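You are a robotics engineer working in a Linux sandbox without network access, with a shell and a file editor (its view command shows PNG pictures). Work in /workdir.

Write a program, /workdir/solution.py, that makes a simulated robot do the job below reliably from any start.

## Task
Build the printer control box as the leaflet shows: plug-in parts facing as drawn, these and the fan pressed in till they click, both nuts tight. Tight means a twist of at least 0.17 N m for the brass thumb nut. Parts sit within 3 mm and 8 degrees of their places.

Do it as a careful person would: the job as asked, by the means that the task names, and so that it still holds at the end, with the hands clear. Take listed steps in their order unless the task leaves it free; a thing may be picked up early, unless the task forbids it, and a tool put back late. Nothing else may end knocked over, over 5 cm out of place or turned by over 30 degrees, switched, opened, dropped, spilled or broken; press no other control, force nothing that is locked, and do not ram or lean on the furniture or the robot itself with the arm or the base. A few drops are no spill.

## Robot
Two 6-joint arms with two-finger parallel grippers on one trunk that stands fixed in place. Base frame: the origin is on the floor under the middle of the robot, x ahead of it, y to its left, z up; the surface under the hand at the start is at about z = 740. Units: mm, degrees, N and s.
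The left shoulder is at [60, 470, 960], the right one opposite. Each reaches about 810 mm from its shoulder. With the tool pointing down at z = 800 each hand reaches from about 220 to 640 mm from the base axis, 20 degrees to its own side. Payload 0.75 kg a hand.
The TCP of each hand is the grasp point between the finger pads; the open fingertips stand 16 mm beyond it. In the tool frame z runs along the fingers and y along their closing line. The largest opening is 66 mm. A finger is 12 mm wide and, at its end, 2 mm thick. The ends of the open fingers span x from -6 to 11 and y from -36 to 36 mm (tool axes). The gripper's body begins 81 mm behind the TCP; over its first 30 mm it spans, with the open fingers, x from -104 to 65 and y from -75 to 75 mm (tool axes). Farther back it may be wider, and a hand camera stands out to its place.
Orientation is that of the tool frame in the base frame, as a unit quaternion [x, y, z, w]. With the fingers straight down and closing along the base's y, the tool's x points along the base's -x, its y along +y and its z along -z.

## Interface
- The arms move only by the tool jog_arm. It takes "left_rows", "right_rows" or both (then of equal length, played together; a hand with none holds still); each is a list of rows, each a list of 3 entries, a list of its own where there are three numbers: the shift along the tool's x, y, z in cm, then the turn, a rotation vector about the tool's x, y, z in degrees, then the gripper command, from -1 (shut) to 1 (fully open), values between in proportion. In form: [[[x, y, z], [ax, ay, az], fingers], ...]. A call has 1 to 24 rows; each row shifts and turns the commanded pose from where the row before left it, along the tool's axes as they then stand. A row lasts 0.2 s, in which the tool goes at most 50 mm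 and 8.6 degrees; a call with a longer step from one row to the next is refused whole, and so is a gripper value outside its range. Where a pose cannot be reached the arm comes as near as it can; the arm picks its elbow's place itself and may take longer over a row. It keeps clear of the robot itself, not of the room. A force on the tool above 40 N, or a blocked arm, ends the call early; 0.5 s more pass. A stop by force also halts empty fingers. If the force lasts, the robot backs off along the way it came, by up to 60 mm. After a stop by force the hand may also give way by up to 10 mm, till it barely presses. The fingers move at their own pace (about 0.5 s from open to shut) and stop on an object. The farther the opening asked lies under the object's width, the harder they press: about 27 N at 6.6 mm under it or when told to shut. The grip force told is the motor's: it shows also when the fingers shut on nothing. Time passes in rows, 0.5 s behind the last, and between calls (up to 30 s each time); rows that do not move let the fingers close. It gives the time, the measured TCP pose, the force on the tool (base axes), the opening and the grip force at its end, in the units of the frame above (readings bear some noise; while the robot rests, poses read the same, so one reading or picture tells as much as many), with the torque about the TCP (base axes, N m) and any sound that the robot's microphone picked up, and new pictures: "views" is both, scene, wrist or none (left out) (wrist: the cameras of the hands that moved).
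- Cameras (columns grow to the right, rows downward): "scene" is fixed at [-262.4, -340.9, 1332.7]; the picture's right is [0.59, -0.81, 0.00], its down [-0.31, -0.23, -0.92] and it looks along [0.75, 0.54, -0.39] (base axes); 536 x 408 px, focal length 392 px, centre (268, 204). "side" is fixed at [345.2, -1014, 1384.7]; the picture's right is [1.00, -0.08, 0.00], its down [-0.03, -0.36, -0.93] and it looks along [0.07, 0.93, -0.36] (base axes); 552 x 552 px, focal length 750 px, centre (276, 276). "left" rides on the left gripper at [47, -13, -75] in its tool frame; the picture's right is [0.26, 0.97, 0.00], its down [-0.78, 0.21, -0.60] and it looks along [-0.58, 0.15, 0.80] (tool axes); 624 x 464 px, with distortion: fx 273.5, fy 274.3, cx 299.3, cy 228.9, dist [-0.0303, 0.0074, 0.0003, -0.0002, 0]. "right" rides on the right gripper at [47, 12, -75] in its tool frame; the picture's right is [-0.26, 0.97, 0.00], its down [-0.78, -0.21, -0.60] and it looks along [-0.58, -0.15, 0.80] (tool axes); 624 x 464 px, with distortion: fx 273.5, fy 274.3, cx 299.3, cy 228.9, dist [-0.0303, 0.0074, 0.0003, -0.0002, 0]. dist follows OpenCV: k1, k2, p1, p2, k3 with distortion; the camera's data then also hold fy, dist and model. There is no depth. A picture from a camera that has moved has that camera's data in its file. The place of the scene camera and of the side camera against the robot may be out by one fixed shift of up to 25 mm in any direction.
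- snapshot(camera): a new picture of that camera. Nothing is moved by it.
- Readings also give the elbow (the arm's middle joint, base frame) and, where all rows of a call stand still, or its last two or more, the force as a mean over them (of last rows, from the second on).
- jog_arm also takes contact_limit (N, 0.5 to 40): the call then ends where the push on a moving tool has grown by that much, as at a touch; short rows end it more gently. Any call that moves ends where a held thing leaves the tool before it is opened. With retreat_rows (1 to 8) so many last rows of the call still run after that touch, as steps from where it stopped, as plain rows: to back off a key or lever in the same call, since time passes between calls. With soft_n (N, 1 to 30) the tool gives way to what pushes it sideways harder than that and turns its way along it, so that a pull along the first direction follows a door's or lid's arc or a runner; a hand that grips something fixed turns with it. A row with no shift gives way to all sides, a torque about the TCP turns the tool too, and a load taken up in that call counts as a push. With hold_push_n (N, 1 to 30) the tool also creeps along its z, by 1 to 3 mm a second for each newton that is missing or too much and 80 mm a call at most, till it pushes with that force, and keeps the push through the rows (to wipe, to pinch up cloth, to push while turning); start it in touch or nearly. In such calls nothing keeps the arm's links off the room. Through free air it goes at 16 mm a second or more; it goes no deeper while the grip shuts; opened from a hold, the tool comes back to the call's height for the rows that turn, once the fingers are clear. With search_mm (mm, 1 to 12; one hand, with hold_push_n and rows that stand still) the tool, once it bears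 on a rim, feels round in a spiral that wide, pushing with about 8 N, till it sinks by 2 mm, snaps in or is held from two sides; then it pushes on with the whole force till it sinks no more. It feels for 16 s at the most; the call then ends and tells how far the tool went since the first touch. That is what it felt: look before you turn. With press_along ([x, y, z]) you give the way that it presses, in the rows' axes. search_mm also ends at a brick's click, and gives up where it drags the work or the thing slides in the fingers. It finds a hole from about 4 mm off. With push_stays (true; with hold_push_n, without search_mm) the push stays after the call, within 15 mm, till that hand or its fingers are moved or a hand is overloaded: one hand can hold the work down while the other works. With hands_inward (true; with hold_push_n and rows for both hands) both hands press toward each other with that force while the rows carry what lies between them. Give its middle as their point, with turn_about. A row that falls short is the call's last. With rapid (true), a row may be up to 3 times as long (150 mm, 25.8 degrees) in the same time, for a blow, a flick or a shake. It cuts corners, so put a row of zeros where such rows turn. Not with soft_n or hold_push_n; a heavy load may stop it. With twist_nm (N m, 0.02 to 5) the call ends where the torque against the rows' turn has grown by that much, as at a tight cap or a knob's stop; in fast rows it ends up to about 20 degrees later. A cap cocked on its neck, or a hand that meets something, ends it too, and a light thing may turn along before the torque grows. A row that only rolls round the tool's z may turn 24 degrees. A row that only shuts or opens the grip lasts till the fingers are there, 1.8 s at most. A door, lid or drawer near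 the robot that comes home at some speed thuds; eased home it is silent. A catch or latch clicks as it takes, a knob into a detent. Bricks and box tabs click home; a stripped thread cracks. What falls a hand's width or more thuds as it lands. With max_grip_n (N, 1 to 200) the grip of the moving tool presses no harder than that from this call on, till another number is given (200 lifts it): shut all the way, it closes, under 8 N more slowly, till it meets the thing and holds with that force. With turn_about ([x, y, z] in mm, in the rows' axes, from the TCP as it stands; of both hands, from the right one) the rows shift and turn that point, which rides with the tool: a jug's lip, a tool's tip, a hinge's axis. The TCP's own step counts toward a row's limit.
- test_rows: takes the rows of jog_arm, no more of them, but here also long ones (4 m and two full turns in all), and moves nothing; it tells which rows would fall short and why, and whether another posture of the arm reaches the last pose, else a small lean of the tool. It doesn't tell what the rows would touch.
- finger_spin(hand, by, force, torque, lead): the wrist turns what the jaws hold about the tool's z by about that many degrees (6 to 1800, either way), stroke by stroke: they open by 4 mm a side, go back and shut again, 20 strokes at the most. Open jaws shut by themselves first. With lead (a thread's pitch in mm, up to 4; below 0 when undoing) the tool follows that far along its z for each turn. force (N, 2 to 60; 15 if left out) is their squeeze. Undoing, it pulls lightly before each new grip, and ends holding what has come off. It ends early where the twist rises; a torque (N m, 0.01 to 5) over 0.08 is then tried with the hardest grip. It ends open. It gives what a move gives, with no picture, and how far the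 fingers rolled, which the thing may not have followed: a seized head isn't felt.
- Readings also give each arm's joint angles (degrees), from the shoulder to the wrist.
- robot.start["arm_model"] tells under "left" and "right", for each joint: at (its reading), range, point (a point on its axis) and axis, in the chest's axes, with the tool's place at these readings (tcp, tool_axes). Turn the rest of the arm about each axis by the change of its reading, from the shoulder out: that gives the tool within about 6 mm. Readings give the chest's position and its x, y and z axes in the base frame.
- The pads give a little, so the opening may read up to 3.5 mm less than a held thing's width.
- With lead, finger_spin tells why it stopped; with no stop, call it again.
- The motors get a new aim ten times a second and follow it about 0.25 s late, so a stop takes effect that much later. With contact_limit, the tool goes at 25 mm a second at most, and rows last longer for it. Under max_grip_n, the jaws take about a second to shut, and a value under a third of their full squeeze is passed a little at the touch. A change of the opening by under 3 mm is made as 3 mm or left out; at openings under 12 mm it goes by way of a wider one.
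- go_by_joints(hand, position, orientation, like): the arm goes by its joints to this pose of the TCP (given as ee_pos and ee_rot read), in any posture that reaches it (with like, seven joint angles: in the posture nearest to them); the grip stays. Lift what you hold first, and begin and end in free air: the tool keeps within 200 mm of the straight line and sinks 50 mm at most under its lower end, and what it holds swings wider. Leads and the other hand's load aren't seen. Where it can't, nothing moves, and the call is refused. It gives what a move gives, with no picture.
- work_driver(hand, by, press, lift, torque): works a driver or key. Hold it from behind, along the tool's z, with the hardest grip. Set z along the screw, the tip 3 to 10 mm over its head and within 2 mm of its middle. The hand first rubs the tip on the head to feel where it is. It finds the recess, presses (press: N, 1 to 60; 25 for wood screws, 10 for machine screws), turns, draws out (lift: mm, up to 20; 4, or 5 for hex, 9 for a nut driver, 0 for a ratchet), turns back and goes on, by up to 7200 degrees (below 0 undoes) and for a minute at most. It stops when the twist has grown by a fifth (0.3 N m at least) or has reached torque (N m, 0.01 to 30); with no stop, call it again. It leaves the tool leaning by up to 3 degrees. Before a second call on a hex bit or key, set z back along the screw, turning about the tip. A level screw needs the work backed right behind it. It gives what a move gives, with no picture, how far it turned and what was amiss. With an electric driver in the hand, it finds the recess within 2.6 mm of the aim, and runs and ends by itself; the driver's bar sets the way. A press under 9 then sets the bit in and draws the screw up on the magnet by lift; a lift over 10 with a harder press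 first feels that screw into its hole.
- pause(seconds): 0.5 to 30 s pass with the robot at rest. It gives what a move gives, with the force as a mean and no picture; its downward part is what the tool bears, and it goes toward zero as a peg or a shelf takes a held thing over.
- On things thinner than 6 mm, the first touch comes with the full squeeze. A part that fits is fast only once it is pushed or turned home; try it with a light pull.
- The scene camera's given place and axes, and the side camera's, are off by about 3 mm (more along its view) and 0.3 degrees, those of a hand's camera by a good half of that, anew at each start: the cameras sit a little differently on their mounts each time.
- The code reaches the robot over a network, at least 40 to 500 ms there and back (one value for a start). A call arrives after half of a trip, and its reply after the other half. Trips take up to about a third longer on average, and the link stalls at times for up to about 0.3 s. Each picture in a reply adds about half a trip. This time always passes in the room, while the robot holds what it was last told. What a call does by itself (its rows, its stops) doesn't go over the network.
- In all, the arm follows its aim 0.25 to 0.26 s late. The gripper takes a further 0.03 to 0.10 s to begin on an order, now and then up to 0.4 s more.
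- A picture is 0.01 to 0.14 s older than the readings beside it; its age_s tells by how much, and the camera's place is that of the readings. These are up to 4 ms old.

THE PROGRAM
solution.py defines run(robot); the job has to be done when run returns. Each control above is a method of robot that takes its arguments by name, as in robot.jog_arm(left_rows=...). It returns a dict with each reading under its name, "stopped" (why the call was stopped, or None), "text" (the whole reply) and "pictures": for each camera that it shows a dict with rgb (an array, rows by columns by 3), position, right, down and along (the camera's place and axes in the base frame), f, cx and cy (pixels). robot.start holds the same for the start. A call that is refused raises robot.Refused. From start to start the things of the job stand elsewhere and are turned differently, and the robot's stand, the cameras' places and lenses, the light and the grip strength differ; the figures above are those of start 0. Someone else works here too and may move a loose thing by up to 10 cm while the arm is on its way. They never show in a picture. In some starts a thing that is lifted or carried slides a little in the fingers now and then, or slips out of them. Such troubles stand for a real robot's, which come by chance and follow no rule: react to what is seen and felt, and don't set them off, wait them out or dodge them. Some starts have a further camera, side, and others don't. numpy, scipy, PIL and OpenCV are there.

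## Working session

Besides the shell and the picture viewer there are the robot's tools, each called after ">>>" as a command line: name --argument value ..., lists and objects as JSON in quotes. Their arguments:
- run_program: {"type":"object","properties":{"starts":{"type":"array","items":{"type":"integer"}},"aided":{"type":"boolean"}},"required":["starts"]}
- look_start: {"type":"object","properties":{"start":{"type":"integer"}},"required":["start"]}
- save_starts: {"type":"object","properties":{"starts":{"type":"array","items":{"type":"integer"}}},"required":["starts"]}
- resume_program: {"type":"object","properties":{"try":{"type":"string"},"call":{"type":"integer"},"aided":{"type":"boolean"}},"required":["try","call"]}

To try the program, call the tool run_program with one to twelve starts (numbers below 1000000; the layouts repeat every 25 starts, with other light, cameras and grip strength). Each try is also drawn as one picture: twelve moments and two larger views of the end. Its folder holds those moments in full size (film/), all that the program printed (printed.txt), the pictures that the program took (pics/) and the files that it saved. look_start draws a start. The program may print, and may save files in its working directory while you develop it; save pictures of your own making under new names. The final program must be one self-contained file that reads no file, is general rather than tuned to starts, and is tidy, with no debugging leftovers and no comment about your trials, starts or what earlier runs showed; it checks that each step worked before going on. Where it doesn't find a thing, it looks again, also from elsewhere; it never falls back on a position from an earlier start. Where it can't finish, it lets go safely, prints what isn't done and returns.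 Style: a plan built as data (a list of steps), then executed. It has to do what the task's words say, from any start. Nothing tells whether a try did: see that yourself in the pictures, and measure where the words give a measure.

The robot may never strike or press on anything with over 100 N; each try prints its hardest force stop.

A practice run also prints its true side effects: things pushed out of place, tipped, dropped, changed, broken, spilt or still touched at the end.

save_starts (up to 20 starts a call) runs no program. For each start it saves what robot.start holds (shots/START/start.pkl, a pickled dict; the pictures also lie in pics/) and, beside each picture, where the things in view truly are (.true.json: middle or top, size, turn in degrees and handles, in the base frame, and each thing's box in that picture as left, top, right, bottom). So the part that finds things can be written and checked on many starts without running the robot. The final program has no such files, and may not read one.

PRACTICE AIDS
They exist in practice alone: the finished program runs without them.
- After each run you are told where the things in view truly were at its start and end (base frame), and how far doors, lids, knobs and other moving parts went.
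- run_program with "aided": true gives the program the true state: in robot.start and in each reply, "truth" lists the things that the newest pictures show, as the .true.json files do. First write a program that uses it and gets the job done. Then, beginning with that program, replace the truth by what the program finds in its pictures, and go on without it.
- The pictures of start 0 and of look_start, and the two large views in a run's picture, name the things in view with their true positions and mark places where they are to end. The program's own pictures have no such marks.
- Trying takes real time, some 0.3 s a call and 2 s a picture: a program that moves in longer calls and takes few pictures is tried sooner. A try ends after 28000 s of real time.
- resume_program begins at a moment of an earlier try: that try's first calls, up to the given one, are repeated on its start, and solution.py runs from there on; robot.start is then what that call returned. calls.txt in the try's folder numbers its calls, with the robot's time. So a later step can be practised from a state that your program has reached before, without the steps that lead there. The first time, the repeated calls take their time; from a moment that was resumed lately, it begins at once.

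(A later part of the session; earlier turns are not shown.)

View /workdir/v/a.png

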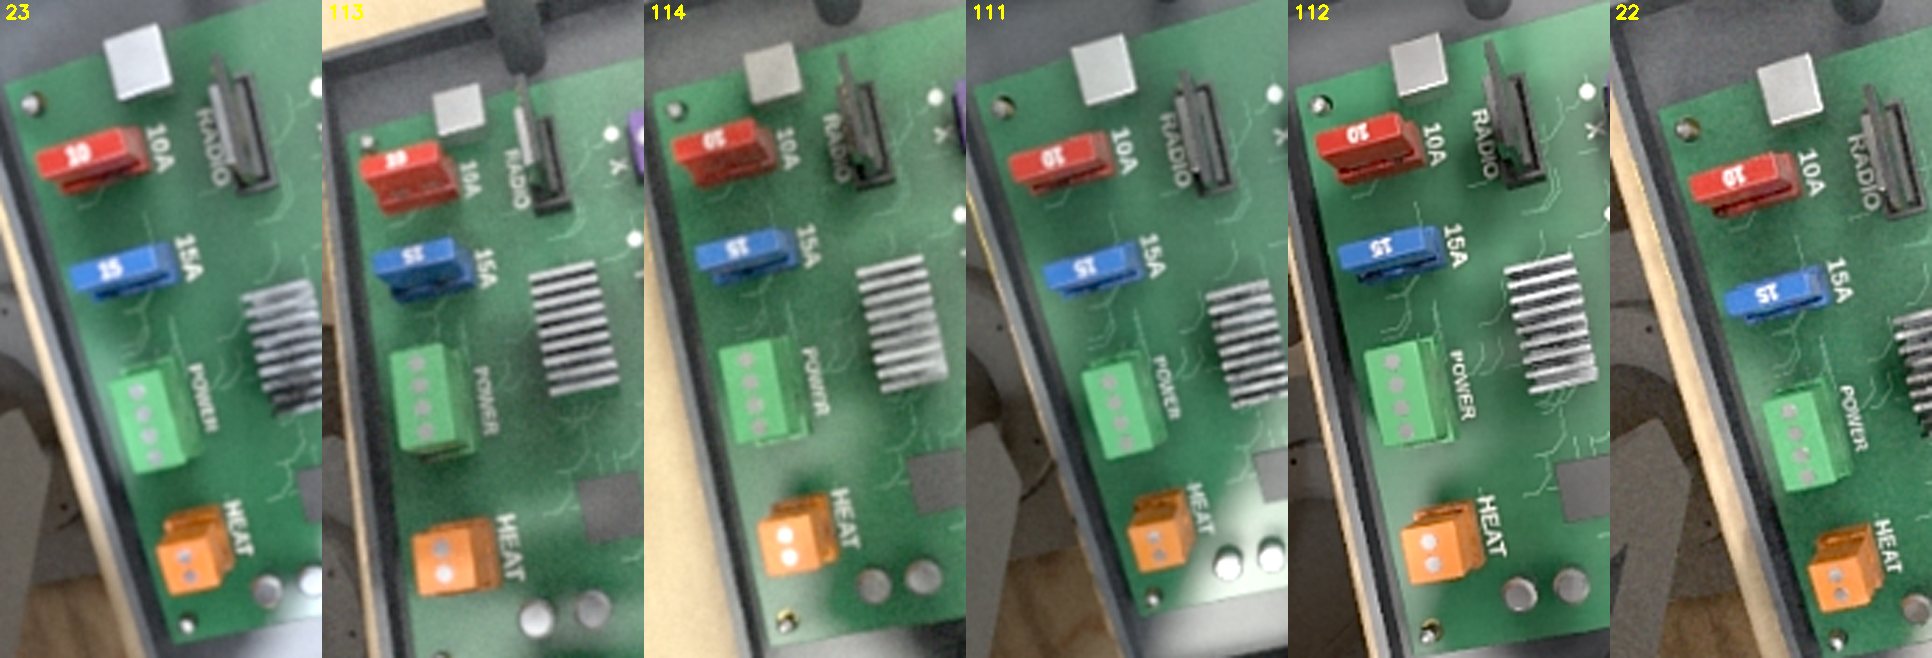

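```bash
cd /workdir && md5sum solution.py /tmp/final_036.py && python3 -c "import ast;t=ast.parse(open('solution.py').read());print('parses; run defined:',any(isinstance(n,ast.FunctionDef) and n.name=='run' for n in t.body))" && wc -l solution.py && echo '--- imports' && grep -nE '^\s*(import|from) ' solution.py && echo '--- file access / practice aids / leftovers' && (grep -nEi '\bopen\(|np\.load|np\.save|imread|imwrite|pickle|truth|\.true\.json|debug|TODO|FIXME' solution.py || echo none)
```

```text
c19274e6cd9f4efc7493d19643a441ce  solution.py
c19274e6cd9f4efc7493d19643a441ce  /tmp/final_036.py
parses; run defined: True
2279 solution.py
--- imports
5:import contextlib
6:import copy
7:import functools
8:import itertools
9:from collections import namedtuple
11:import cv2
12:import numpy as np
13:from scipy.spatial import ConvexHull
14:from scipy.spatial.transform import Rotation
--- file access / practice aids / leftovers
none
```

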